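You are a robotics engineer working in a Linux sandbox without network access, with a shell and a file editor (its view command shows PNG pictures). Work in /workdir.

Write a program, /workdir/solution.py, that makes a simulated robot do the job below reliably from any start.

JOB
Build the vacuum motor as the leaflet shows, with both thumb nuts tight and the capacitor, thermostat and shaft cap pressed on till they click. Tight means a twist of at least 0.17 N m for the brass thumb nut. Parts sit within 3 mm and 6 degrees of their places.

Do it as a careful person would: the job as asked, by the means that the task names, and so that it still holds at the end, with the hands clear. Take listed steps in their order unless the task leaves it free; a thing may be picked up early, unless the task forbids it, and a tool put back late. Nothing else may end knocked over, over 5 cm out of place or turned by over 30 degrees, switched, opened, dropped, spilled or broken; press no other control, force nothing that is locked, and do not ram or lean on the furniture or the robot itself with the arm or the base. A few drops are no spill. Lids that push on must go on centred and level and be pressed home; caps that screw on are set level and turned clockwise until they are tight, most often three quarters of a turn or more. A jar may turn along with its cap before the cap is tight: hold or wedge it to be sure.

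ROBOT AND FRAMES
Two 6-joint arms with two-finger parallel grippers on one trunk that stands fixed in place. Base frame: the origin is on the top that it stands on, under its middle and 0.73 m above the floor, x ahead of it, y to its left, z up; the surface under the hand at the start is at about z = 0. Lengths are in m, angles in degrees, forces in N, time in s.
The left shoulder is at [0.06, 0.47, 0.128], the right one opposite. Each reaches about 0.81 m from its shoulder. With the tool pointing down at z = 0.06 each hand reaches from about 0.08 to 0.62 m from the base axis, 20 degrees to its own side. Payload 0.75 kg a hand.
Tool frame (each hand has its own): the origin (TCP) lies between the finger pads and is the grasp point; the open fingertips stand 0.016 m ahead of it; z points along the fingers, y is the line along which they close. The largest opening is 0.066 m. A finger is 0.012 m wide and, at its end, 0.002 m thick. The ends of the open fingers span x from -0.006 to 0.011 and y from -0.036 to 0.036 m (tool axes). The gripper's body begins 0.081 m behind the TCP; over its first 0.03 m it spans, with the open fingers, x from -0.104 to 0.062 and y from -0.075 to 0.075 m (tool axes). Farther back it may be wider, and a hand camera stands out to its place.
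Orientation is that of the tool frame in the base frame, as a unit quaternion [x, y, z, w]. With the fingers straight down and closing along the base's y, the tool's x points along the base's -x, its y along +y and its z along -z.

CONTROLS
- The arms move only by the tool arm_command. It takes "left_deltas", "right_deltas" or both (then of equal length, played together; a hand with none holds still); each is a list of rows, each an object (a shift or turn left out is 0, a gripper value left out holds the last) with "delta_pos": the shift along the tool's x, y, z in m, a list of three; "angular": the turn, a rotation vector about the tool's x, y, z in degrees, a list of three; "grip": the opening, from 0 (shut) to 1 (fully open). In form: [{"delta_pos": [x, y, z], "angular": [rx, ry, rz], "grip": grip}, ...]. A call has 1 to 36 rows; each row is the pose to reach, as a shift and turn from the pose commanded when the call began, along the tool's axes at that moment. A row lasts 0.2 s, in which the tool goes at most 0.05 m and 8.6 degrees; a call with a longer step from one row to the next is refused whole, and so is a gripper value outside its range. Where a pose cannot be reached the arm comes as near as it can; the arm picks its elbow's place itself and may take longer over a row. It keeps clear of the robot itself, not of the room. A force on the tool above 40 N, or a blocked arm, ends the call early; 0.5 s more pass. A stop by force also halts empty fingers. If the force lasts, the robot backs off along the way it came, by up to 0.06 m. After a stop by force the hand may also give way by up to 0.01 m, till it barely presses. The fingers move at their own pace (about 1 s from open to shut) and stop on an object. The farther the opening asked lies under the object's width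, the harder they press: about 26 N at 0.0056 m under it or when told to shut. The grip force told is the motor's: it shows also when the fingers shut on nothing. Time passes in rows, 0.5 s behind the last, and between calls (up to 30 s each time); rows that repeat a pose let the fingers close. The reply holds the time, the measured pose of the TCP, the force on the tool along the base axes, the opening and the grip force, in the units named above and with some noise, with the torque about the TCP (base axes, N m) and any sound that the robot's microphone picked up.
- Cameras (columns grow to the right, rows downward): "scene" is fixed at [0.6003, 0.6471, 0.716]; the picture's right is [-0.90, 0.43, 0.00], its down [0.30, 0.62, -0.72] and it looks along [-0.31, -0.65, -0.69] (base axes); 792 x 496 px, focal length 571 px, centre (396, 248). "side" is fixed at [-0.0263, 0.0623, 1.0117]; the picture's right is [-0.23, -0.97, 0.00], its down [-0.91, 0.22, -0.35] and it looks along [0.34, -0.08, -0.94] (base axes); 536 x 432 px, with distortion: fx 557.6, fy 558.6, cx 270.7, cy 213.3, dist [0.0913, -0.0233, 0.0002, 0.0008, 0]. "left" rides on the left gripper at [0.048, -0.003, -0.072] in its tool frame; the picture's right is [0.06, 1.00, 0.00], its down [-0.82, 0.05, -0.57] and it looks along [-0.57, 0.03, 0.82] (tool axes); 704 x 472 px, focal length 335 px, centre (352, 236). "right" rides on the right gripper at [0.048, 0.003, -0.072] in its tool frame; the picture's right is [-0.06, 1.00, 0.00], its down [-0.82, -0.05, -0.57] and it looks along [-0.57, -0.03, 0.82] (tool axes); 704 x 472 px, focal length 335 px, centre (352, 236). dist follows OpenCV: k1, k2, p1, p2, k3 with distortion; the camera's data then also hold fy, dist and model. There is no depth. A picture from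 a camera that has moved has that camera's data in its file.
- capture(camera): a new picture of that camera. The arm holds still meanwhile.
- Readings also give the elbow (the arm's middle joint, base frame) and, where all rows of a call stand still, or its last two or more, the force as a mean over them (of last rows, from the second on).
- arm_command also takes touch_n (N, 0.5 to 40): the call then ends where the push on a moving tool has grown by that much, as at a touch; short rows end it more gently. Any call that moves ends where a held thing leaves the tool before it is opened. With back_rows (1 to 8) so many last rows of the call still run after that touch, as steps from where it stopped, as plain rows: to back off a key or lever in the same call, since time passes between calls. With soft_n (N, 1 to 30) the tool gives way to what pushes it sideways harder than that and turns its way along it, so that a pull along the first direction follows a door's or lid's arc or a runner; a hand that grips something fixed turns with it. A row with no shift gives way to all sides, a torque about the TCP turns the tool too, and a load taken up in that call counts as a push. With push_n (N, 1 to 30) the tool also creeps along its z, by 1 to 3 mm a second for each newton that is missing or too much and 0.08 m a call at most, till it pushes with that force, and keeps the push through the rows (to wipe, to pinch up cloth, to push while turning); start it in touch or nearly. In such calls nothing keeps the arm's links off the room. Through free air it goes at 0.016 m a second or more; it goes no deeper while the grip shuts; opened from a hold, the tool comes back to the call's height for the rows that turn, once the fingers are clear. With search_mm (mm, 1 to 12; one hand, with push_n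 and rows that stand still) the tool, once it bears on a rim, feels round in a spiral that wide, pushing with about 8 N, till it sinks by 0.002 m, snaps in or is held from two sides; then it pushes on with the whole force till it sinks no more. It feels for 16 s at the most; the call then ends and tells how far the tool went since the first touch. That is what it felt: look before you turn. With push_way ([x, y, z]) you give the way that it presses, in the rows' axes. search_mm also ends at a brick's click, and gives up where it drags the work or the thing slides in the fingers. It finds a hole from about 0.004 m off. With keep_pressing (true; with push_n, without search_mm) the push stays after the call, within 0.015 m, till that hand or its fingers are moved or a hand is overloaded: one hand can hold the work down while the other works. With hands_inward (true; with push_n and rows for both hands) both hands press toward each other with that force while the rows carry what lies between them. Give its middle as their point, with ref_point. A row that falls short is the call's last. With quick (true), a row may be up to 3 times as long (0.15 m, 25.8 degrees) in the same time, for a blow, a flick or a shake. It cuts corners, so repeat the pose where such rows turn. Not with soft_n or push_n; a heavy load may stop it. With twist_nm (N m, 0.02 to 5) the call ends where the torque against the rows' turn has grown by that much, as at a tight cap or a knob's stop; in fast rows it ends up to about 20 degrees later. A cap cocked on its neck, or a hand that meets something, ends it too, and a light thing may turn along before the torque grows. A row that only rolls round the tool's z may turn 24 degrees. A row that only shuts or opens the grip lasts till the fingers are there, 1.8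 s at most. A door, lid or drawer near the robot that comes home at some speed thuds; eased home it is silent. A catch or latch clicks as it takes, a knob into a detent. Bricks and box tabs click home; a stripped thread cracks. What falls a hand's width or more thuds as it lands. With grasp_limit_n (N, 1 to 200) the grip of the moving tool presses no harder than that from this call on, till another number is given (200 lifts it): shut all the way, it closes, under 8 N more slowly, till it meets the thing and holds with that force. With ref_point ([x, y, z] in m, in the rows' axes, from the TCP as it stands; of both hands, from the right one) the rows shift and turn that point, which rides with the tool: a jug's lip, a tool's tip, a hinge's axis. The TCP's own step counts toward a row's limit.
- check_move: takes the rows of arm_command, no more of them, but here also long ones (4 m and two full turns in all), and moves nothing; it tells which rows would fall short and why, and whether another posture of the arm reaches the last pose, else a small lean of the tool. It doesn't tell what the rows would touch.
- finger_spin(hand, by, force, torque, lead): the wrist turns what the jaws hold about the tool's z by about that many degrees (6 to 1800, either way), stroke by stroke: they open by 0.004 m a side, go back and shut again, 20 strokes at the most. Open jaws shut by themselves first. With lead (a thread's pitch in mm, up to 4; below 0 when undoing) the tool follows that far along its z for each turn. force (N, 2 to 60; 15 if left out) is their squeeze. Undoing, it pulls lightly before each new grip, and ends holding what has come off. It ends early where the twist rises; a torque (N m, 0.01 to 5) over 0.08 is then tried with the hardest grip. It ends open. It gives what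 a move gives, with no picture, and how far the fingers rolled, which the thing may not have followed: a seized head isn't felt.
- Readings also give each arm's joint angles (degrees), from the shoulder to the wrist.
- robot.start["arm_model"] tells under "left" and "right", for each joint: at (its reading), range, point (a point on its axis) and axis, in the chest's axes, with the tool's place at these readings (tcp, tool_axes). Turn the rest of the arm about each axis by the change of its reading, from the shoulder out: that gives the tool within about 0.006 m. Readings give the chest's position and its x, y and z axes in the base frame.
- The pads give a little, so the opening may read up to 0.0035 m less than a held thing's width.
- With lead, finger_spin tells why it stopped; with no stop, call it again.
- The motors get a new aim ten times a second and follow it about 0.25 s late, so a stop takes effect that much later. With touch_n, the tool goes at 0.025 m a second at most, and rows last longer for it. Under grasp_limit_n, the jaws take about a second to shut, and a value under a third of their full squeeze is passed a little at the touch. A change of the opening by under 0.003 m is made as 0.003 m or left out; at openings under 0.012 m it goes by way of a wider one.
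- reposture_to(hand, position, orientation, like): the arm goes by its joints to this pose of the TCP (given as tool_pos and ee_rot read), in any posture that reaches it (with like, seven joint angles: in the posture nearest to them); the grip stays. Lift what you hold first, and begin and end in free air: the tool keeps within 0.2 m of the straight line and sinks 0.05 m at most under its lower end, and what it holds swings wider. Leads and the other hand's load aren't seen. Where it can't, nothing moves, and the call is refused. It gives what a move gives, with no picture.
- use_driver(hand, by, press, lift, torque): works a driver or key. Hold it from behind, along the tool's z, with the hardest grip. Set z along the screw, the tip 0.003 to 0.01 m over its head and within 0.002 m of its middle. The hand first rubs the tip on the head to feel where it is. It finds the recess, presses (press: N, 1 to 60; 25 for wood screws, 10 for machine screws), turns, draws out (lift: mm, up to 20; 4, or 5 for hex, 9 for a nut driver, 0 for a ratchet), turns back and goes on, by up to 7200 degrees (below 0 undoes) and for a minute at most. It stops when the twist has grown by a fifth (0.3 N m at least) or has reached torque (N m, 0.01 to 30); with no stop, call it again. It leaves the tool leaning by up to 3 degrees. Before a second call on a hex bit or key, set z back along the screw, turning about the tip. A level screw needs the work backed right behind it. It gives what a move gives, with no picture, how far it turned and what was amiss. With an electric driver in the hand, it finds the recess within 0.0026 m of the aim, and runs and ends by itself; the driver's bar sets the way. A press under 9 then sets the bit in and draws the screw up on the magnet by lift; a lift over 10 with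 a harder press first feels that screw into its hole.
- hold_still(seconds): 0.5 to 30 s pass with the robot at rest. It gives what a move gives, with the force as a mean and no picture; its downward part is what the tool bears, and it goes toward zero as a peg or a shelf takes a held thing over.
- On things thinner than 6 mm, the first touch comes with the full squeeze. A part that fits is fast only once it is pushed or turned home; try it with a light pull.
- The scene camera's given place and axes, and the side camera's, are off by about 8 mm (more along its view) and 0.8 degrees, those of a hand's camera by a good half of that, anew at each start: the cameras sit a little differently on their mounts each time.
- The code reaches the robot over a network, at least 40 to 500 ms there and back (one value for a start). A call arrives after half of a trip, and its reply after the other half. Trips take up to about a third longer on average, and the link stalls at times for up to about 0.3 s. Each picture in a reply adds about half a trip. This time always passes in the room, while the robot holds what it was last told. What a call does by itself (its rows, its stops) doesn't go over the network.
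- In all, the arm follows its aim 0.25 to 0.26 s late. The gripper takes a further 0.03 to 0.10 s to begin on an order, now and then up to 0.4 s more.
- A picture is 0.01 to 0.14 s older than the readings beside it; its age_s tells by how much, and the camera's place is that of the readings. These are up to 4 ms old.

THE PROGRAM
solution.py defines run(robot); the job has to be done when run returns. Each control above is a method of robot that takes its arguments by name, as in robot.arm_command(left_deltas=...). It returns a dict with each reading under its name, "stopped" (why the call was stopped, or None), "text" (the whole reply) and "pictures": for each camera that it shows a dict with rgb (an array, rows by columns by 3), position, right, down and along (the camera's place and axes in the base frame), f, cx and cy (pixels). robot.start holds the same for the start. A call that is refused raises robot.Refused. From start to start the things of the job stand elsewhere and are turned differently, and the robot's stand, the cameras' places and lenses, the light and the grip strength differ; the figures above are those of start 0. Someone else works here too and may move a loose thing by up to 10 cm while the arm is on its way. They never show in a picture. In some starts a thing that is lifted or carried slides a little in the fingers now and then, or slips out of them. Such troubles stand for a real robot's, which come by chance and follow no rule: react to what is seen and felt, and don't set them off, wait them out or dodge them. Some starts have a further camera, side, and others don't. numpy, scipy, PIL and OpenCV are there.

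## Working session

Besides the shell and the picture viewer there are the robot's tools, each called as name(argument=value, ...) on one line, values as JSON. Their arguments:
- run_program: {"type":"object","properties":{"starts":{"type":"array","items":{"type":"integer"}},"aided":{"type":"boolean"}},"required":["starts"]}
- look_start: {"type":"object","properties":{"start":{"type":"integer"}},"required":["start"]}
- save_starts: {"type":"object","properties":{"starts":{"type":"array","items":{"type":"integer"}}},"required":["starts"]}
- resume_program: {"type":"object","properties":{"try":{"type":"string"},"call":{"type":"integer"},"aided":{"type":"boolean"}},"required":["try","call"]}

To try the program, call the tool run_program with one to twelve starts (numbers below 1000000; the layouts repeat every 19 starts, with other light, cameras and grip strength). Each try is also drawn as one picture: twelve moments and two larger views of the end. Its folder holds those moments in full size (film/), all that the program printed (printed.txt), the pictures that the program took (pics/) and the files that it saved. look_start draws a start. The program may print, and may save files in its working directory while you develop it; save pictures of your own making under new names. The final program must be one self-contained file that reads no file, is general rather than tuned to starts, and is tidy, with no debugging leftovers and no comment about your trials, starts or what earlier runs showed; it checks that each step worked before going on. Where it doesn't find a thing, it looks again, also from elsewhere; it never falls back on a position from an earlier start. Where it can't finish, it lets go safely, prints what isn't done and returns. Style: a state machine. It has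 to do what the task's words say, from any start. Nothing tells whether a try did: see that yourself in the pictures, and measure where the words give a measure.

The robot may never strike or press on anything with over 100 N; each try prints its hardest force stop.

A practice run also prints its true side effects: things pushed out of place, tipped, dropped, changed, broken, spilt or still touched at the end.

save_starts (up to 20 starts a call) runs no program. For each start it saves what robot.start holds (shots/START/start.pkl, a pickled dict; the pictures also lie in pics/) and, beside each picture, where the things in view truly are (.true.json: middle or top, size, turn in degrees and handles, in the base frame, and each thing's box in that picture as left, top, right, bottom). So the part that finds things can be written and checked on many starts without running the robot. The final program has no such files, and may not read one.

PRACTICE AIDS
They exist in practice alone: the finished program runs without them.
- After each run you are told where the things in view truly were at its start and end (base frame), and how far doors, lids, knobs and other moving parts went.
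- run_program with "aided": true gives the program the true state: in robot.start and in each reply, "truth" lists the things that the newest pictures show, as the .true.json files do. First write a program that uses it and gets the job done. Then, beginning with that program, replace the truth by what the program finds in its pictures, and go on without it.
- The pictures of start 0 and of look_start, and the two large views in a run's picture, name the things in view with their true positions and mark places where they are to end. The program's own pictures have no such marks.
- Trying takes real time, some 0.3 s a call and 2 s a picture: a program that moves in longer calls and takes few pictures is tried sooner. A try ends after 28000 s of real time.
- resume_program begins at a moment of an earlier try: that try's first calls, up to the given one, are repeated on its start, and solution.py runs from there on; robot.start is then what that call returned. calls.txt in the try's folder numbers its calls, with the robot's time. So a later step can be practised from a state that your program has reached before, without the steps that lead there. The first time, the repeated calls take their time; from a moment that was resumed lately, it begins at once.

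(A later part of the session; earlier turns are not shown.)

View /workdir/v/a.png

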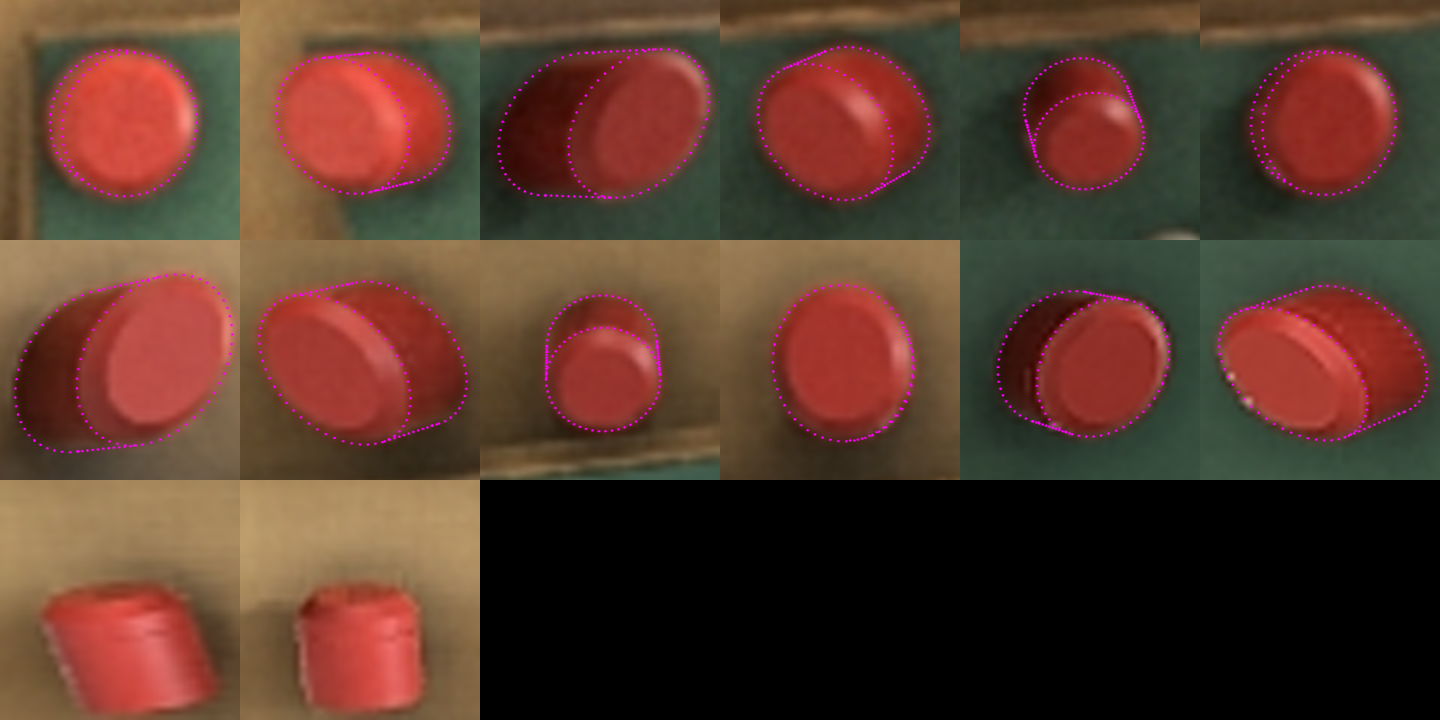

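```bash
cd /workdir && ls && wc -l src/*.py && cat src/10_geom.py src/20_shape.py
```

```text
__pycache__
an1.py
build.sh
cal1.pkl
col.pkl
dev.py
exp.py
kin.py
meas.py
obs.pkl
pics
runs
shots
solution.py
src
start0
t1.py
t10.py
t11.py
t12.py
t13.py
t14.py
t15.py
t16.py
t17.py
t2.py
t3.py
t4.py
t5.py
t6.py
t7.py
t8.py
t9.py
v
   80 src/10_geom.py
  202 src/20_shape.py
   65 src/30_parts.py
   45 src/35_kinds.py
  188 src/40_see.py
  235 src/50_arm.py
  132 src/60_scene.py
  221 src/65_spot.py
 1168 total
import functools
import math

import cv2
import numpy as np
from scipy.optimize import linear_sum_assignment
from scipy.spatial import ConvexHull
from scipy.spatial.transform import Rotation

MM = 0.001
X, Y, Z = np.eye(3)


# ---------------------------------------------------------------- poses

def turn(vector):
    """Rotation matrix of a rotation vector in radians."""
    return cv2.Rodrigues(np.asarray(vector, float))[0]


def turn_vector(rotation):
    return Rotation.from_matrix(rotation).as_rotvec()


def about(axis, degrees):
    return turn(np.asarray(axis, float) * math.radians(degrees))


def pose(rotation=np.eye(3), position=(0, 0, 0)):
    result = np.eye(4)
    result[:3, :3], result[:3, 3] = rotation, position
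    return result


def shift(x=0.0, y=0.0, z=0.0):
    return pose(position=(x, y, z))


def inverse(frame):
    return pose(frame[:3, :3].T, -frame[:3, :3].T @ frame[:3, 3])


def apply(frame, points):
    return np.asarray(points) @ frame[:3, :3].T + frame[:3, 3]


def unit(vector):
    return vector / (np.linalg.norm(vector, axis=-1, keepdims=True) + 1e-12)


def angle_between(a, b):
    return math.degrees(math.acos(np.clip(unit(a) @ unit(b), -1, 1)))


def swing(a, b):
    """The shortest rotation that takes direction a to direction b."""
    axis = np.cross(a, b)
    if np.linalg.norm(axis) < 1e-9:
        axis = np.cross(a, X if abs(unit(a)[0]) < 0.9 else Y)
    return about(unit(axis), angle_between(a, b))


def nudge(frame, step):
    """The frame shifted by step[:3] and turned about its own origin by step[3:]."""
    return pose(turn(step[3:]) @ frame[:3, :3], frame[:3, 3] + step[:3])


def gap(start, goal):
    """The step that nudges start onto goal."""
    return np.r_[goal[:3, 3] - start[:3, 3], turn_vector(goal[:3, :3] @ start[:3, :3].T)]


def wrap(degrees, period=360):
    return (degrees + period / 2) % period - period / 2


def heading(vector):
    return math.degrees(math.atan2(vector[1], vector[0]))


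# ---------------------------------------------------------------- shapes

class Solid:
    """A convex body along z with round holes through it; it is given in millimetres."""

    def __init__(self, low, high, paint, side=None, radius=None, at=(0, 0), outline=None, holes=(), taper=None):
        self.low, self.high = low * MM, high * MM
        self.paint, self.side = paint, side or paint
        self.holes = np.array(holes, float).reshape(-1, 3) * MM
        self.round = outline is None
        if self.round:
            self.at = np.array(at, float) * MM
            self.radii = np.array([radius, taper or radius]) * MM
        else:
            self.outline = np.array(outline, float) * MM
            along = unit(np.roll(self.outline, -1, 0) - self.outline)
            self.normals = np.c_[along[:, 1], -along[:, 0]]
            self.offsets = (self.normals * self.outline).sum(1)

    def contains(self, points):
        flat = points[:, :2]
        inside = (points[:, 2] > self.low) & (points[:, 2] < self.high)
        if self.round:
            inside &= np.linalg.norm(flat - self.at, axis=1) < np.interp(points[:, 2], (self.low, self.high), self.radii)
        else:
            inside &= (flat @ self.normals.T < self.offsets).all(1)
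        for x, y, radius in self.holes:
            inside &= np.hypot(flat[:, 0] - x, flat[:, 1] - y) > radius
        return inside

    def passage(self, points, rays):
        """How far each unit ray from a point runs through the body."""
        def in_circle(centre, radius):
            offset = points[:, :2] - centre
            a = (rays[:, :2] ** 2).sum(1) + 1e-12
            b = (offset * rays[:, :2]).sum(1)
            root = np.sqrt(np.maximum(b * b - a * ((offset ** 2).sum(1) - radius ** 2), 0))
            return (-b - root) / a, (-b + root) / a

        ends = (np.array([[self.low], [self.high]]) - points[:, 2]) / (rays[:, 2] + 1e-12)
        enter, leave = np.maximum(ends.min(0), 0), ends.max(0)
        if self.round:
            near, far = in_circle(self.at, self.radii.min() - 0.1 * MM)
        else:
            slope = rays[:, :2] @ self.normals.T + 1e-12
            hit = (self.offsets - 0.1 * MM - points[:, :2] @ self.normals.T) / slope
            near, far = np.where(slope < 0, hit, -1).max(1), np.where(slope > 0, hit, 1).min(1)
        enter, leave = np.maximum(enter, near), np.minimum(leave, far)
        length = leave - enter
        for x, y, radius in self.holes:
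            near, far = in_circle((x, y), radius + 0.1 * MM)
            length = length - np.maximum(np.minimum(leave, far) - np.maximum(enter, near), 0)
        return length

    def rim(self, level, step):
        """Points and outward normals round the outside, at a level from 0 (bottom) to 1 (top)."""
        height = self.low + level * (self.high - self.low)
        if self.round:
            return circle(self.at, np.interp(level, (0, 1), self.radii), height, step)
        points, normals = [], []
        for start, end, normal in zip(self.outline, np.roll(self.outline, -1, 0), self.normals):
            for share in spread(np.linalg.norm(end - start), step):
                points.append([*(start + share * (end - start)), height])
                normals.append([*normal, 0])
        return np.array(points), np.array(normals)


def spread(length, step):
    count = max(1, round(length / step))
    return (np.arange(count) + 0.5) / count


def circle(centre, radius, height, step):
    angles = 2 * np.pi * spread(max(2 * np.pi * radius, 14 * step), step)
    normals = np.c_[np.cos(angles), np.sin(angles), 0 * angles]
    return normals * radius + [*centre, height], normals


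def disc(diameter, low, high, paint, side=None, bore=0, at=(0, 0), top=None):
    holes = [(*at, bore / 2)] if bore else []
    return Solid(low, high, paint, side, radius=diameter / 2, at=at, holes=holes, taper=top and top / 2)


def block(xs, ys, low, high, paint, side=None, holes=()):
    outline = [(xs[0], ys[0]), (xs[1], ys[0]), (xs[1], ys[1]), (xs[0], ys[1])]
    return Solid(low, high, paint, side, outline=outline, holes=holes)


def plate(corners, low, high, paint, side=None, holes=()):
    """A plate that is the same in all four quadrants; corners lists those of the first."""
    half = list(corners) + [(-x, y) for x, y in reversed(corners) if x]
    return Solid(low, high, paint, side, outline=half + [(-x, -y) for x, y in half], holes=holes)


class Shape:
    """Solids joined into one thing, with samples of its edges and of its painted faces."""

    def __init__(self, *solids, step=1.5):
        self.solids, self.step = solids, step * MM
        self.edges, self.tangents = self._sample_edges()
        self.faces, self.normals, self.paints = self._sample_faces()
        self.shuffle = np.random.default_rng(0).permutation(len(self.faces))
        self.pieces = [np.vstack([solid.rim(level, self.step)[0] for level in (0, 1)]) for solid in solids]
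        rims = np.vstack(self.pieces)
        skin = np.vstack([rims, self.faces])
        self.cloud = skin[np.unique(np.round(skin / (2 * self.step)), axis=0, return_index=True)[1]]
        self.box = np.array([rims.min(0), rims.max(0)])
        self.centre = self.box.mean(0)
        self.radius = np.linalg.norm(rims - self.centre, axis=1).max()

    def contains(self, points, solids=None):
        inside = np.zeros(len(points), bool)
        for solid in self.solids if solids is None else solids:
            inside |= solid.contains(points)
        return inside

    def hides(self, points, eye):
        rays = unit(eye - points)
        hidden = np.zeros(len(points), bool)
        for solid in self.solids:
            hidden |= solid.passage(points, rays) > 0.4 * MM
        return hidden

    def _sample_edges(self):
        points, tangents = [], []
        for solid in self.solids:
            alike = [other for other in self.solids if other is not solid and other.paint == solid.paint]
            for level, up in ((0, -Z), (1, Z)):
                rims = [solid.rim(level, self.step)]
                for x, y, radius in solid.holes:
                    rim, normals = circle((x, y), radius, solid.high if level else solid.low, self.step)
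                    rims.append((rim, -normals))
                for rim, normals in rims:
                    beside = self.contains(rim + 0.3 * MM * (normals - up), alike)
                    beyond = self.contains(rim + 0.3 * MM * (up - normals), alike)
                    across = self.contains(rim + 0.3 * MM * (up + normals), alike)
                    crease = ~beside & ~beyond | (beside ^ beyond) & across
                    points.append(rim[crease])
                    tangents.append(np.cross(Z, normals[crease]))
            if not solid.round:
                heights = solid.low + spread(solid.high - solid.low, self.step) * (solid.high - solid.low)
                line = np.array([[*corner, height] for corner in solid.outline for height in heights])
                points.append(line)
                tangents.append(np.tile(Z, (len(line), 1)))
        return np.vstack(points), np.vstack(tangents)

    def _sample_faces(self):
        points, normals, paints = [], [], []
        step = 1.3 * self.step
        for solid in self.solids:
            for level in spread(solid.high - solid.low, step):
                rim, outward = solid.rim(level, step)
                points.append(rim), normals.append(outward), paints.extend([solid.side] * len(rim))
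            for level, up in ((0, -Z), (1, Z)):
                rim = solid.rim(level, step)[0]
                low, size = rim.min(0), np.ptp(rim, axis=0)
                grid = low + size * [[u, v, 0] for u in spread(size[0], step) for v in spread(size[1], step)]
                for aside in (X, -X, Y, -Y):
                    grid = grid[solid.contains(grid - 0.05 * MM * up + 0.5 * MM * aside)]
                points.append(grid), normals.append(np.tile(up, (len(grid), 1))), paints.extend([solid.paint] * len(grid))
                for x, y, radius in solid.holes[solid.holes[:, 2] < 0.006]:
                    line = (2 * spread(2 * radius, step) - 1) * radius
                    mouth = np.array([[x + u, y + v, low[2]] for u in line for v in line if math.hypot(u, v) < 0.8 * radius])
                    if not self.contains([x + radius + MM, y, low[2]] + 0.3 * MM * up[None])[0]:
                        points.append(mouth), normals.append(np.tile(up, (len(mouth), 1))), paints.extend(["hole"] * len(mouth))
        points, normals = np.vstack(points), np.vstack(normals)
        bare = ~self.contains(points + 0.3 * MM * normals)
        return points[bare], normals[bare], np.array(paints)[bare]

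    def outline(self, eye):
        """All edge samples as seen from the eye, those where round sides turn away included."""
        points, tangents = [self.edges], [self.tangents]
        for solid in self.solids:
            if solid.round and np.linalg.norm(eye[:2] - solid.at) > 1.05 * solid.radii.max():
                toward = eye[:2] - solid.at
                aside = math.acos(solid.radii.mean() / np.linalg.norm(toward))
                for sign in (-1, 1):
                    angle = math.atan2(toward[1], toward[0]) + sign * aside
                    ends = [[*(solid.at + radius * np.array([math.cos(angle), math.sin(angle)])), height]
                            for radius, height in zip(solid.radii, (solid.low, solid.high))]
                    along = np.subtract(ends[1], ends[0])
                    line = ends[0] + spread(solid.high - solid.low, self.step)[:, None] * along
                    points.append(line)
                    tangents.append(np.tile(unit(along), (len(line), 1)))
        return np.vstack(points), np.vstack(tangents)


class Wire:
    """Straight edges, given in millimetres, that hide nothing."""

    centre, radius = np.zeros(3), 0.0

    def __init__(self, *lines, step=1.0):
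        lines = np.array(lines, float) * MM
        self.edges = np.vstack([a + spread(np.linalg.norm(b - a), step * MM)[:, None] * (b - a) for a, b in lines])
        self.tangents = np.vstack([np.tile(unit(b - a), (len(spread(np.linalg.norm(b - a), step * MM)), 1))
                                   for a, b in lines])

    def outline(self, eye):
        return self.edges, self.tangents
```

```bash
cd /workdir && cat src/30_parts.py src/35_kinds.py src/40_see.py
```

```text
# ---------------------------------------------------------------- the parts, measured in millimetres

STUD, PIN, DECK = 38, 42.5, 44
STUD_HOLES = [(-STUD, 0, 3.4), (STUD, 0, 3.4)]


def frame_of_blocks(x, y, width, depth, wall, low, high, paint):
    left, right, near, far = x - width / 2, x + width / 2, y - depth / 2, y + depth / 2
    return [block(xs, ys, low, high, paint) for xs, ys in (
        ((left, right), (near, near + wall)), ((left, right), (far - wall, far)),
        ((left, left + wall), (near, far)), ((right - wall, right), (near, far)))]


def windings(low, high):
    pieces = []
    for middle in (90, 270):
        angles = np.radians(middle + np.linspace(-55, 55, 5))
        for a, b in zip(angles, angles[1:]):
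            corners = [(r * math.cos(t), r * math.sin(t)) for r, t in ((20.8, a), (27.8, a), (27.8, b), (20.8, b))]
            pieces.append(Solid(low, high, "copper", outline=corners))
    return pieces


def span(sign, a, b):
    return sorted((sign * a, sign * b))


SIDES = (-1, 1)
HOUSING = Shape(
    disc(127.7, 37.6, DECK, "grey", "steel", bore=9.6), disc(132.2, 10, 37.6, "steel"),
    disc(35.7, DECK, DECK + 4.6, "grey", bore=26.7),
    disc(22.7, DECK, DECK + 5.5, "black", bore=16.5, at=(27, -41.8)),
    *frame_of_blocks(-26, -40.9, 26.3, 19.4, 2.7, DECK, DECK + 5.7, "black"),
    *[disc(5.1, DECK, 143.6, "steel", at=(s * STUD, 0)) for s in SIDES],
    *[disc(6, 143.6, 158, "steel", at=(s * STUD, 0)) for s in SIDES], step=2)
THERMOSTAT = Shape(disc(15.6, 0, 17, "black"), disc(15.6, 17, 22, "steel"), step=1)
CAPACITOR = Shape(block((-10, 10), (-6.25, 6.25), 0, 24, "yellow"), step=1)
BEARING = Shape(disc(26, 0, 11.8, "steel", bore=21), disc(21, 0.1, 11.7, "red", bore=15),
                disc(15, 0, 11.8, "steel", bore=9.6), step=1)
SPACER = Shape(disc(16, 0, 32, "steel", bore=6.5), step=1)
COIL = Shape(plate([(46, 11), (24.7, 27.7)], 6.5, 29.5, "iron", holes=STUD_HOLES + [(0, 0, 19.5)]),
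             *windings(0, 6.5), *windings(29.5, 36))
ARMATURE = Shape(
    disc(9, 0, 22, "steel"), disc(13, 22, 29, "steel"), disc(25, 29, 39, "copper", top=31), disc(35.6, 39, 67, "iron"),
    disc(32.5, 67, 80.6, "copper", top=26), disc(22.3, 80.6, 105.7, "copper"), disc(9, 105.7, 160, "steel"))
PLATE = Shape(
    plate([(47, 9), (14, 24.1)], 15, 20, "brown", holes=STUD_HOLES + [(0, 0, 12.75)]),
    *[block((-12.1, 12.1), span(s, 20, 52), 15, 20, "brown") for s in SIDES],
    *[block(span(t, 8.5, 11.7), span(s, 16.2, 46), 20, 24.4, "brown") for s in SIDES for t in SIDES],
    *[disc(3.8, 20, 34, "brass", at=(0, s * PIN)) for s in SIDES],
    *[disc(16, 0, 15, "brown", at=(s * STUD, 0), bore=6.8) for s in SIDES])
BRUSH = Shape(disc(16, 0, 17.8, "black", bore=5.5), block((-8, 8), (-24.5, -6), 0, 18, "brass"),
              block((-3.2, 3.2), (-29, -24.5), 3, 14, "black"), step=1)
NYLON = Shape(disc(16, 0, 18.6, "white", bore=6.4), step=1)
BRACKET = Shape(
    plate([(49, 10.1), (15, 26.7)], 0, 5.7, "grey", holes=STUD_HOLES + [(0, 0, 7.6)]),
    disc(35.8, 5.7, 10.4, "grey", bore=26.5), *[block((-12, 12), span(s, 21.9, 26.7), 5.7, 13.6, "grey") for s in SIDES])
NUT = Shape(disc(22, 10, 22, "brass", bore=5.8), disc(14.4, 0, 10, "brass", bore=5.8), step=1)
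BLADE = np.array([(9.4, -1), (24.5, -1), (24.5, 1), (9.4, 1)])
FAN = Shape(disc(50, 0, 2.5, "white", bore=9.7), disc(19.2, 2.5, 24, "white", bore=9.7),
            *[Solid(2.5, 13.5, "white", outline=BLADE @ about(Z, angle)[:2, :2]) for angle in range(0, 360, 45)])
CAP = Shape(disc(20, 0, 13, "red", bore=9.6), disc(20, 13, 16, "red"), disc(20, 16, 18, "red", top=16.5), step=1)
STAND = Shape(disc(44, 0, 27, "wood", bore=10.2))


class Kind:
    """A sort of part.

    It looks the same after a turn by period about its z (0: by any angle) and, if it flips, upside down.
    It can rest with any of ups pointing up. keys are the paints that give it away.
    """

    def __init__(self, name, count, shape, keys, ups, period=0, flips=False):
        self.name, self.count, self.shape, self.keys = name, count, shape, keys
        self.ups, self.period, self.flips = ups, period, flips

    def postures(self):
        """For each way in which it can rest on a level top, rotations that cover its headings."""
        step = 9 if self.shape.radius > 0.04 else 18
        for up in self.ups:
            full = (self.period or step) if abs(up[2]) > 0.99 else 180 if self.flips else 360
            yield [about(Z, yaw) @ swing(up, Z) for yaw in np.arange(0, full, step)]


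class Thing:
    def __init__(self, kind, frame):
        self.kind, self.frame = kind, frame

    @property
    def centre(self):
        return apply(self.frame, self.kind.shape.centre)


KINDS = {kind.name: kind for kind in (
    Kind("thermostat", 1, THERMOSTAT, ("black", "steel"), (Z, -Z, X)),
    Kind("capacitor", 1, CAPACITOR, ("yellow",), (Z, X, Y), 180, True),
    Kind("bearing", 2, BEARING, ("red", "steel"), (Z, X), 0, True),
    Kind("steel spacer", 2, SPACER, ("steel",), (Z, X), 0, True),
    Kind("field coil", 1, COIL, ("copper",), (Z, Y), 180, True),
    Kind("armature", 1, ARMATURE, ("copper",), (X,)),
    Kind("brush plate", 1, PLATE, ("brown",), (Z, -Z), 180),
    Kind("brush", 2, BRUSH, ("brass",), (Z, -Z, X, -X), 360),
    Kind("nylon spacer", 2, NYLON, ("white",), (Z, X), 0, True),
    Kind("end bracket", 1, BRACKET, ("grey",), (Z, -Z), 180),
    Kind("thumb nut", 2, NUT, ("brass",), (Z, -Z, X)),
    Kind("fan", 1, FAN, ("white",), (Z, -Z), 45),
    Kind("shaft cap", 1, CAP, ("red",), (Z, -Z, X)),
    Kind("stand", 1, STAND, ("wood",), (Z,)))}


# ---------------------------------------------------------------- pictures

class Picture:
    """A hand camera's picture. Poses that its methods take and give are in the camera's frame."""

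    def __init__(self, data, arm=None):
        self.data, self.arm, self.joints, self.width = data, arm, None, None
        self.rgb = np.asarray(data["rgb"])[..., :3]
        self.focal, self.middle = data["f"], np.array([data["cx"], data["cy"]]) - 0.5
        axes = Rotation.from_matrix(np.c_[data["right"], data["down"], data["along"]]).as_matrix()
        self.read = pose(axes, data["position"])
        self.tone = np.log(cv2.GaussianBlur(self.rgb.astype(np.float32), (0, 0), 0.7) + 25)
        self.free = np.ones(self.rgb.shape[:2], np.uint8)
        across = cv2.Sobel(self.tone, -1, 1, 0, scale=1 / 8)
        down = cv2.Sobel(self.tone, -1, 0, 1, scale=1 / 8)
        self.slopes = np.dstack([(across * across).mean(2), (across * down).mean(2), (down * down).mean(2)])

    @property
    def camera(self):
        """Where the camera stood, by all that is known of the arm by now."""
        return self.arm.tool_at(self.joints) @ self.arm.mount

    def project(self, points):
        return points[..., :2] / np.maximum(points[..., 2:], 0.005) * self.focal + self.middle

    def rays(self, pixels):
        flat = (np.asarray(pixels, float) - self.middle) / self.focal
        return np.concatenate([flat, np.ones_like(flat[..., :1])], -1)

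    @staticmethod
    def sample(layer, pixels, smooth=cv2.INTER_LINEAR):
        flat = pixels.reshape(-1, 2).astype(np.float32)
        padded = np.vstack([flat, np.zeros((-len(flat) % 512 + 512, 2), np.float32)])
        values = cv2.remap(layer, padded.reshape(-1, 512, 2), None, smooth, borderMode=cv2.BORDER_CONSTANT)
        return values.reshape(-1, *layer.shape[2:])[:len(flat)].reshape(*pixels.shape[:-1], *layer.shape[2:])

    def in_view(self, pixels):
        size = np.array(self.free.shape[::-1])
        inside = ((pixels > 3) & (pixels < size - 4)).all(-1)
        return inside & (self.sample(self.free, pixels, cv2.INTER_NEAREST) > 0)

    def across(self, points, tangents):
        """Unit normals, in the picture, of edges through the points."""
        along = unit(self.project(points + 0.1 * MM * tangents) - self.project(points))
        return np.stack([-along[..., 1], along[..., 0]], -1)

    def contrast(self, pixels, normals):
        """From 0 to 1: how clear an edge with that normal is at each pixel."""
        xx, xy, yy = np.moveaxis(self.sample(self.slopes, pixels), -1, 0)
        u, v = normals[..., 0], normals[..., 1]
        square = xx * u * u + 2 * xy * u * v + yy * v * v
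        return np.maximum(2 * square - xx - yy, 0) / (xx + yy + CLEAR_EDGE ** 2)


CLEAR_EDGE = 0.035


def hidden(points, bodies):
    """Which points (camera frame) lie behind one of the bodies, given as (shape, pose)."""
    covered = np.zeros(len(points), bool)
    for shape, frame in bodies:
        centre, rays = apply(frame, shape.centre), unit(points)
        near = ~covered & (np.linalg.norm(np.cross(rays, centre), axis=1) < shape.radius)
        if near.any():
            back = inverse(frame)
            covered[near] = shape.hides(apply(back, points[near]), back[:3, 3])
    return covered


def visible_edges(picture, members, frame, screens=(), limit=700):
    """The edge samples in sight of rigidly joined (shape, place) members, in their common frame."""
    points, tangents = [], []
    for shape, place in members:
        edge, along = shape.outline(inverse(frame @ place)[:3, 3])
        points.append(apply(place, edge)), tangents.append(along @ place[:3, :3].T)
    points, tangents = np.vstack(points), np.vstack(tangents)
    seen = apply(frame, points)
    keep = (seen[:, 2] > 0.02) & (np.linalg.norm(np.cross(tangents @ frame[:3, :3].T, unit(seen)), axis=1) > 0.3)
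    keep[keep] = ~hidden(seen[keep], [(shape, frame @ place) for shape, place in members] + list(screens))
    index = np.flatnonzero(keep)
    index = index[np.linspace(0, len(index) - 1, min(limit, len(index))).astype(int)]
    return points[index], tangents[index]


def edge_scores(picture, points, tangents, frames):
    """For each pose, the mean contrast along the edges and the share of them that is in view."""
    frames = np.asarray(frames)
    seen = points @ frames[:, :3, :3].transpose(0, 2, 1) + frames[:, None, :3, 3]
    pixels = picture.project(seen)
    normals = picture.across(seen, tangents @ frames[:, :3, :3].transpose(0, 2, 1))
    shown = picture.in_view(pixels)
    return (picture.contrast(pixels, normals) * shown).sum(1) / (shown.sum(1) + 10), shown.sum(1) / max(len(points), 1)


def best_slide(picture, points, tangents, frame, reach, step=1.5):
    """The shift in pixels, up to reach, that lays the edges best on those of the picture."""
    seen = apply(frame, points)
    pixels, normals = picture.project(seen), picture.across(seen, tangents @ frame[:3, :3].T)
    line = np.arange(-(reach // step), reach // step + 1) * step
    slides = np.stack(np.meshgrid(line, line), -1).reshape(-1, 2)
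    every = max(1, len(pixels) * len(slides) // 400000)
    moved = pixels[::every] + slides[:, None]
    shown = picture.in_view(moved)
    scores = (picture.contrast(moved, normals[::every]) * shown).sum(1) / (shown.sum(1) + 0.15 * shown.shape[1] + 5)
    return slides[np.argmax(scores * (1 - 0.1 * (slides ** 2).sum(1) / reach ** 2))]


def edge_pulls(picture, points, tangents, frame, reach):
    """For each edge sample: the way in pixels to the nearest clear edge, its weight, and its rate with a nudge."""
    seen = apply(frame, points)
    pixels, normals = picture.project(seen), picture.across(seen, tangents @ frame[:3, :3].T)
    offsets = np.arange(-2 * reach - 2, 2 * reach + 3) / 2
    along = normals[:, ::-1] * [-1, 1]
    lines = pixels[:, None] + offsets[None, :, None] * normals[:, None]
    profile = sum(picture.sample(picture.tone, lines + k * along[:, None]) for k in (-1.2, 0, 1.2)) / 3
    slope = np.sqrt(((profile[:, 2:] - profile[:, :-2]) ** 2).mean(2))
    before, here, after = slope[:, :-2], slope[:, 1:-1], slope[:, 2:]
    offsets = offsets[2:-2]
    clear = here ** 2 / (here ** 2 + CLEAR_EDGE ** 2) * ((here >= before) & (here > after))
    rows, best = np.arange(len(points)), np.argmax(clear * np.exp(-0.7 * (offsets / reach) ** 2), 1)
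    fine = 0.25 * (before - after)[rows, best] / np.minimum((before - 2 * here + after)[rows, best], -1e-6)
    pull = offsets[best] + np.clip(fine, -0.5, 0.5)
    weight = clear[rows, best] * picture.in_view(pixels) * picture.in_view(pixels + pull[:, None] * normals)
    depth = seen[:, 2:]
    rate = np.c_[normals, -(normals * seen[:, :2]).sum(1, keepdims=True) / depth] * picture.focal / depth
    return pull, weight, np.c_[rate, np.cross(seen - frame[:3, 3], rate)]


def certainty(shifts, turns, axes=np.eye(3)):
    """The information matrix of a nudge known to so many millimetres and degrees along the axes."""
    spreads = np.r_[np.broadcast_to(shifts, 3) * MM, np.radians(np.broadcast_to(turns, 3))]
    both = np.kron(np.eye(2), axes)
    return both @ np.diag(spreads ** -2.0) @ both.T


class Fit:
    """A pose found in a picture: score tells how well the edges agree, shown how much of them is in view."""

    def __init__(self, frame, information, score, shown):
        self.frame, self.information, self.score, self.shown = frame, information, score, shown


def settle(picture, points, tangents, frame, expected, prior, reaches):
    for reach in reaches:
        pull, weight, rate = edge_pulls(picture, points, tangents, frame, reach)
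        offset, step = gap(frame, expected), np.zeros(6)
        for _ in range(3):
            trust = weight / (1 + ((pull - rate @ step) / (0.35 * reach)) ** 2) ** 2 / max(2.0, len(points) / 120)
            information = rate.T @ (rate * trust[:, None]) + prior
            step = np.linalg.solve(information, rate.T @ (trust * pull) + prior @ offset)
        frame = nudge(frame, step)
    score, shown = edge_scores(picture, points, tangents, [frame])
    return Fit(frame, information, score[0], shown[0])


def fit(picture, members, expected, prior, screens=(), slide=0, start=None, tries=0, reaches=(4, 3, 2)):
    """Lays the members' edges on those of the picture, held near the expected pose by the prior.

    slide is how many pixels off the start may be; tries is the number of jolts out of a false rest.
    """
    def merit(found):
        offset = gap(found.frame, expected)
        return found.score - 0.002 * offset @ prior @ offset

    frame = expected if start is None else start
    points, tangents = visible_edges(picture, members, frame, screens, 360)
    if len(points) >= 12 and slide:
        spot = picture.project(apply(frame, points).mean(0))
        moved = picture.rays(spot + best_slide(picture, points, tangents, frame, slide))
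        frame = pose(swing(picture.rays(spot), moved)) @ frame
        points, tangents = visible_edges(picture, members, frame, screens, 360)
    if len(points) < 12:
        return Fit(frame, prior, 0.0, 0.0)
    best = settle(picture, points, tangents, frame, expected, prior, reaches)
    chance = np.random.default_rng(0)
    for attempt in range(tries):
        middle = apply(best.frame, np.median(points, 0))
        aside = np.eye(3) - np.outer(unit(middle), unit(middle))
        pinned = np.c_[aside, np.cross(middle - best.frame[:3, 3], aside).T] / (0.7 * MM)
        leeway = np.linalg.inv(prior + pinned.T @ pinned)
        jolt = np.linalg.cholesky(leeway) @ chance.normal(size=6) * (1.0, 0.5, 0.25)[attempt % 3]
        best = max(best, settle(picture, points, tangents, nudge(best.frame, jolt), expected, prior, reaches), key=merit)
    points, tangents = visible_edges(picture, members, best.frame, screens)
    if len(points) < 12:
        return Fit(frame, prior, 0.0, 0.0)
    return settle(picture, points, tangents, best.frame, expected, prior, (2, 1.5))
```

```bash
cd /workdir && cat src/50_arm.py
```

```text
# ---------------------------------------------------------------- the hand's shape, in its tool frame

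OPENING = 0.066
TIP = np.array([2.5, 0, 16]) * MM
FINGER_SECTIONS = [(16, -2.5, 7.5, 0, 2), (-25, -17.5, 21, 4, 22), (-47, -27, 33, 6, 27), (-75, -17, 26, 8, 27)]


def corners(xs, ys, zs):
    return np.array([(x, y, z) for x in xs for y in ys for z in zs], float) * MM


FINGER = [np.vstack([corners((x0, x1), (y0, y1), [z]) for z, x0, x1, y0, y1 in FINGER_SECTIONS[i:i + 2]]) for i in range(3)]
BODY = [corners((-17, 26), (-77, 77), (-103, -73)), corners((25, 64), (-10, 10), (-92, -71)),
        corners((-36, 28), (-28, 28), (-150, -80)), corners((-36, 36), (-36, 36), (-235, -150)),
        np.vstack([corners([x], (-27, 27), [z]) for x, z in
                   ((-98, -101), (-114, -130), (-70, -148), (-52, -116), (-30, -115), (-30, -140))])]
FINGER_PLANES = ConvexHull(np.vstack(FINGER)).equations
BODY_PLANES = [ConvexHull(piece).equations for piece in BODY]


def finger_points(points, opening):
    return [(points + [0, opening / 2, 0]) * [1, side, 1] for side in SIDES]


def hand_corners(opening):
    return np.vstack(finger_points(np.vstack(FINGER), opening)), np.vstack(BODY)


def hand_distances(points, opening):
    """How far points (tool frame) lie outside the fingers and outside the gripper's body."""
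    def outside(planes, where):
        return (where @ planes[:, :3].T + planes[:, 3]).max(-1)

    folded = np.stack([points[..., 0], abs(points[..., 1]) - opening / 2, points[..., 2]], -1)
    return outside(FINGER_PLANES, folded), np.min([outside(planes, points) for planes in BODY_PLANES], 0)


def finger_edges(opening):
    lines = []
    for side in SIDES:
        def at(x, y, z):
            return x, side * (opening / MM / 2 + y), z
        lines += [(at(-2.3, -0.3, 16), at(7.4, -0.3, 16)), (at(-2.3, -0.3, 16), at(-19.8, 4.6, -32.5)),
                  (at(7.4, 1.7, 16), at(14, 15.8, -16.5))]
    return Wire(*lines)


def tool_axes(lean, towards, roll=0):
    """The fingers point down, leant towards a heading; with no roll the camera is under the hand."""
    return about(Z, towards) @ about(Y, 180 - lean) @ about(Z, roll)


# ---------------------------------------------------------------- the arms

class Trouble(Exception):
    """A step went wrong in a way that a new look may mend."""


class Arm:
    """One arm. Joint angles are in degrees as the motors read them; tool poses are true ones."""

    LOWEST = np.array([-165, -95, 25, -150, 14, -168.0])
    HIGHEST = np.array([165, 66, 168, 150, 121, 168.0])
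    SAG = np.array([0, -0.85, -0.5, 0, 0.1, 0])
    FRICTION = np.array([0.2, 0.65, 0.45, 0.15, 0.25, 0.25])
    ERROR_SPREAD = np.r_[0.9, 0.8, 0.9, 2.2, 1.6, 2.1, [0.45] * 6, 1.3, 0.7, 1.0, [0.3] * 3]
    MIDDLE = np.array([0, 0, 80, 0, 85, 0])

    def __init__(self, robot, name):
        self.robot, self.name = robot, name
        model = robot.start["arm_model"][name]
        points = np.array(model["point"])
        upper = points[3] - points[1]
        self.shoulder = np.round(points[1] + robot.start["chest position"], 3)
        self.side = np.sign(self.shoulder[1])
        self.lengths = np.linalg.norm([upper, points[5] - points[3], model["tcp"] - points[5]], axis=1)
        self.bend = model["at"][3] - angle_between(upper, points[5] - points[3])
        self.errors = np.zeros(len(self.ERROR_SPREAD))
        self.friction = self.FRICTION.copy()
        self.read(robot.start)
        self.lose_aim()
        self.mount = self.nominal_mount = None

    def forward(self, joints):
        waist, shoulder, elbow, twist, pitch, roll = joints
        base = about(Z, waist)
        fore = base @ about(Y, shoulder + elbow)
        axes = fore @ about(Z, twist) @ about(Y, pitch) @ about(Z, roll)
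        links = np.array([(base @ about(Y, shoulder + self.bend))[:, 2], fore[:, 2], axes[:, 2]])
        return pose(axes, self.shoulder + self.lengths @ links)

    def backward(self, frames):
        """Joint angles for one pose or many; a pose beyond reach gives an elbow below its limit."""
        upper, fore, hand = self.lengths
        wrist = frames[..., :3, 3] - hand * frames[..., :3, 2] - self.shoulder
        reach = np.linalg.norm(wrist, axis=-1)
        waist, slant = np.arctan2(wrist[..., 1], wrist[..., 0]), np.arccos(wrist[..., 2] / reach)
        back = np.arccos(np.clip((upper ** 2 + reach ** 2 - fore ** 2) / (2 * upper * reach), -1, 1))
        ahead = np.arccos(np.clip((fore ** 2 + reach ** 2 - upper ** 2) / (2 * fore * reach), -1, 1))
        arm = Rotation.from_euler("ZY", np.stack([waist, slant + ahead], -1)).as_matrix()
        rest = np.swapaxes(arm, -1, -2) @ frames[..., :3, :3]
        angles = [waist, slant - back, back + ahead, np.arctan2(rest[..., 1, 2], rest[..., 0, 2]),
                  np.arccos(np.clip(rest[..., 2, 2], -1, 1)), np.arctan2(rest[..., 2, 1], -rest[..., 2, 0])]
        return np.degrees(np.stack(angles, -1)) + [0, -self.bend, self.bend, 0, 0, 0]

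    def spare(self, joints):
        """How many degrees the joints stay inside their limits."""
        return np.minimum(joints - self.LOWEST, self.HIGHEST - joints).min(-1)

    def tool_at(self, joints, errors=None):
        """The true pose: the joints' readings are off in zero and in scale, and the hand sits a little askew."""
        errors = self.errors if errors is None else errors
        true = joints + errors[:6] + errors[6:12] * np.radians(joints - self.MIDDLE)
        return self.forward(true) @ pose(turn(np.radians(errors[15:])), errors[12:15] * MM)

    def joints_for(self, tool):
        joints = self.backward(tool)
        for _ in range(3):
            joints = self.backward(tool @ inverse(self.tool_at(joints)) @ self.forward(joints))
        return joints

    def reaches(self, tool, margin=0.0):
        return self.spare(self.joints_for(tool)) > margin

    @property
    def tool(self):
        return self.tool_at(self.joints)

    def read(self, reply):
        axes = Rotation.from_quat(reply[f"{self.name}_ee_rot"]).as_matrix()
        self.joints = self.backward(pose(axes, reply[f"{self.name}_tool_pos"]))
        self.width = reply[f"{self.name}_width"]
        self.reply = reply

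    def lose_aim(self):
        """After a stop the commanded pose is not known: it is taken to lie where the joints rest."""
        self.sag, self.last_way = self.SAG.copy(), np.zeros(6)
        self.aim = self.joints + self.sag

    def send(self, aims, grip=None, **options):
        """Plays joint aims as rows; returns False if the call was cut short."""
        for first in range(0, len(aims), 36):
            back = inverse(self.forward(self.aim))
            rows = []
            for aim in aims[first:first + 36]:
                step = back @ self.forward(aim)
                rows.append({"delta_pos": step[:3, 3].tolist(), "angular": np.degrees(turn_vector(step[:3, :3])).tolist()})
                if grip is not None:
                    rows[-1]["grip"] = float(np.clip(grip / OPENING, 0, 1))
            self.read(self.robot.arm_command(**{f"{self.name}_deltas": rows}, **options))
            self.aim = aim
            if self.reply["stopped"] or "out of reach" in self.reply["text"]:
                self.lose_aim()
                return False
        return True

    def rows_between(self, start, end, pace):
        samples = [self.forward(start + share * (end - start)) for share in np.linspace(0, 1, 9)]
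        steps = np.array([gap(a, b) for a, b in zip(samples, samples[1:])])
        shifts, turns = (8 * np.linalg.norm(part, axis=1).max() for part in (steps[:, :3], steps[:, 3:]))
        count = math.ceil(max(shifts / pace, math.degrees(turns) / 7.8, abs(end - start).max() / 14, 1))
        return [start + (end - start) * (row + 1) / count for row in range(count)]

    def follow(self, path, pace=0.04, grip=None, free=True, **options):
        """Goes through joint readings, aiming past each by what sag and friction will hold back."""
        aims, aim, at, way = [], self.aim, self.joints, np.zeros(6)
        for joints in path:
            way = np.where(abs(joints - at) > 0.025, np.sign(joints - at), 0)
            lead = self.sag + way * self.friction
            if abs(joints - at).max() > 1.5 and abs(at + lead - aim).max() > 0.3:
                aims += self.rows_between(aim, at + lead, 0.04)
                aim = at + lead
            aims += self.rows_between(aim, joints + lead, pace if abs(joints - at).max() > 1.5 else 0.04)
            aim, before, at = joints + lead, at, joints
        start = self.joints
        whole = self.send(aims + [aim], grip, **options)
        if whole and free:
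            self.learn(way, self.joints - before, abs(at - start).max() > 4)
        return whole

    def learn(self, way, moved, far):
        """Updates sag and friction from where the joints came to rest."""
        excess = self.aim - self.joints - self.sag - way * self.friction
        went = way * moved > 0.04
        excess = np.where(went | (way * excess > 0), excess, 0) * (1.0 if far else 0.7)
        share = np.where((way == -self.last_way) & (not far), 0.5, 0)
        self.sag = np.clip(self.sag + (1 - share) * excess, self.SAG - 2.5, self.SAG + 2.5)
        self.friction = np.clip(self.friction + share * way * excess, 0.3 * self.FRICTION, 2.5 * self.FRICTION)
        self.last_way = np.where(went, way, self.last_way * (not far))

    def line(self, goal):
        """Joint readings along the straight way to a pose."""
        start = self.tool
        step = gap(start, goal)
        count = math.ceil(max(np.linalg.norm(step[:3]) / 0.015, np.linalg.norm(step[3:]) / 0.1, 1))
        path = [self.joints_for(nudge(start, step * (k + 1) / count)) for k in range(count)]
        if min(self.spare(joints) for joints in path) < -6 or abs(np.diff([self.joints] + path, axis=0)).max() > 40:
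            raise Trouble("the way is out of reach")
        return path

    def glide(self, goal, **options):
        return self.follow(self.line(goal), **options)

    def grip(self, opening, **options):
        self.send([self.aim], opening, **options)

    def look(self):
        picture = Picture(self.robot.capture(camera=self.name)["pictures"][self.name], self)
        if self.mount is None:
            self.mount = self.nominal_mount = inverse(self.forward(self.joints)) @ picture.read
        picture.joints = self.joints = self.backward(picture.read @ inverse(self.nominal_mount))
        picture.width = self.width
        return self.mask_fingers(picture)

    def mask_fingers(self, picture):
        picture.free[:] = 1
        for piece in FINGER:
            for points in finger_points(piece, picture.width):
                pixels = picture.project(apply(inverse(self.mount), points))
                cv2.fillConvexPoly(picture.free, cv2.convexHull(np.round(pixels).astype(np.int32)), 0)
        picture.free = cv2.erode(picture.free, np.ones((5, 5), np.uint8))
        return picture

    def find_fingers(self, pictures):
        """Finds how the camera sits on the hand from the fingers, which stay sharp in a blend of pictures."""
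        blend = Picture({**pictures[0].data, "rgb": np.mean([picture.rgb for picture in pictures], 0)})
        fingers, expected = [(finger_edges(pictures[0].width), np.eye(4))], inverse(self.nominal_mount)
        found = max((fit(blend, fingers, expected, certainty((5, 5, 10), 0.4), slide=45, start=shift(z=depth * MM) @ expected)
                     for depth in range(-21, 25, 3)), key=lambda found: found.score)
        self.mount = inverse(found.frame)
        for picture in pictures:
            self.mask_fingers(picture)
        return found.score
```

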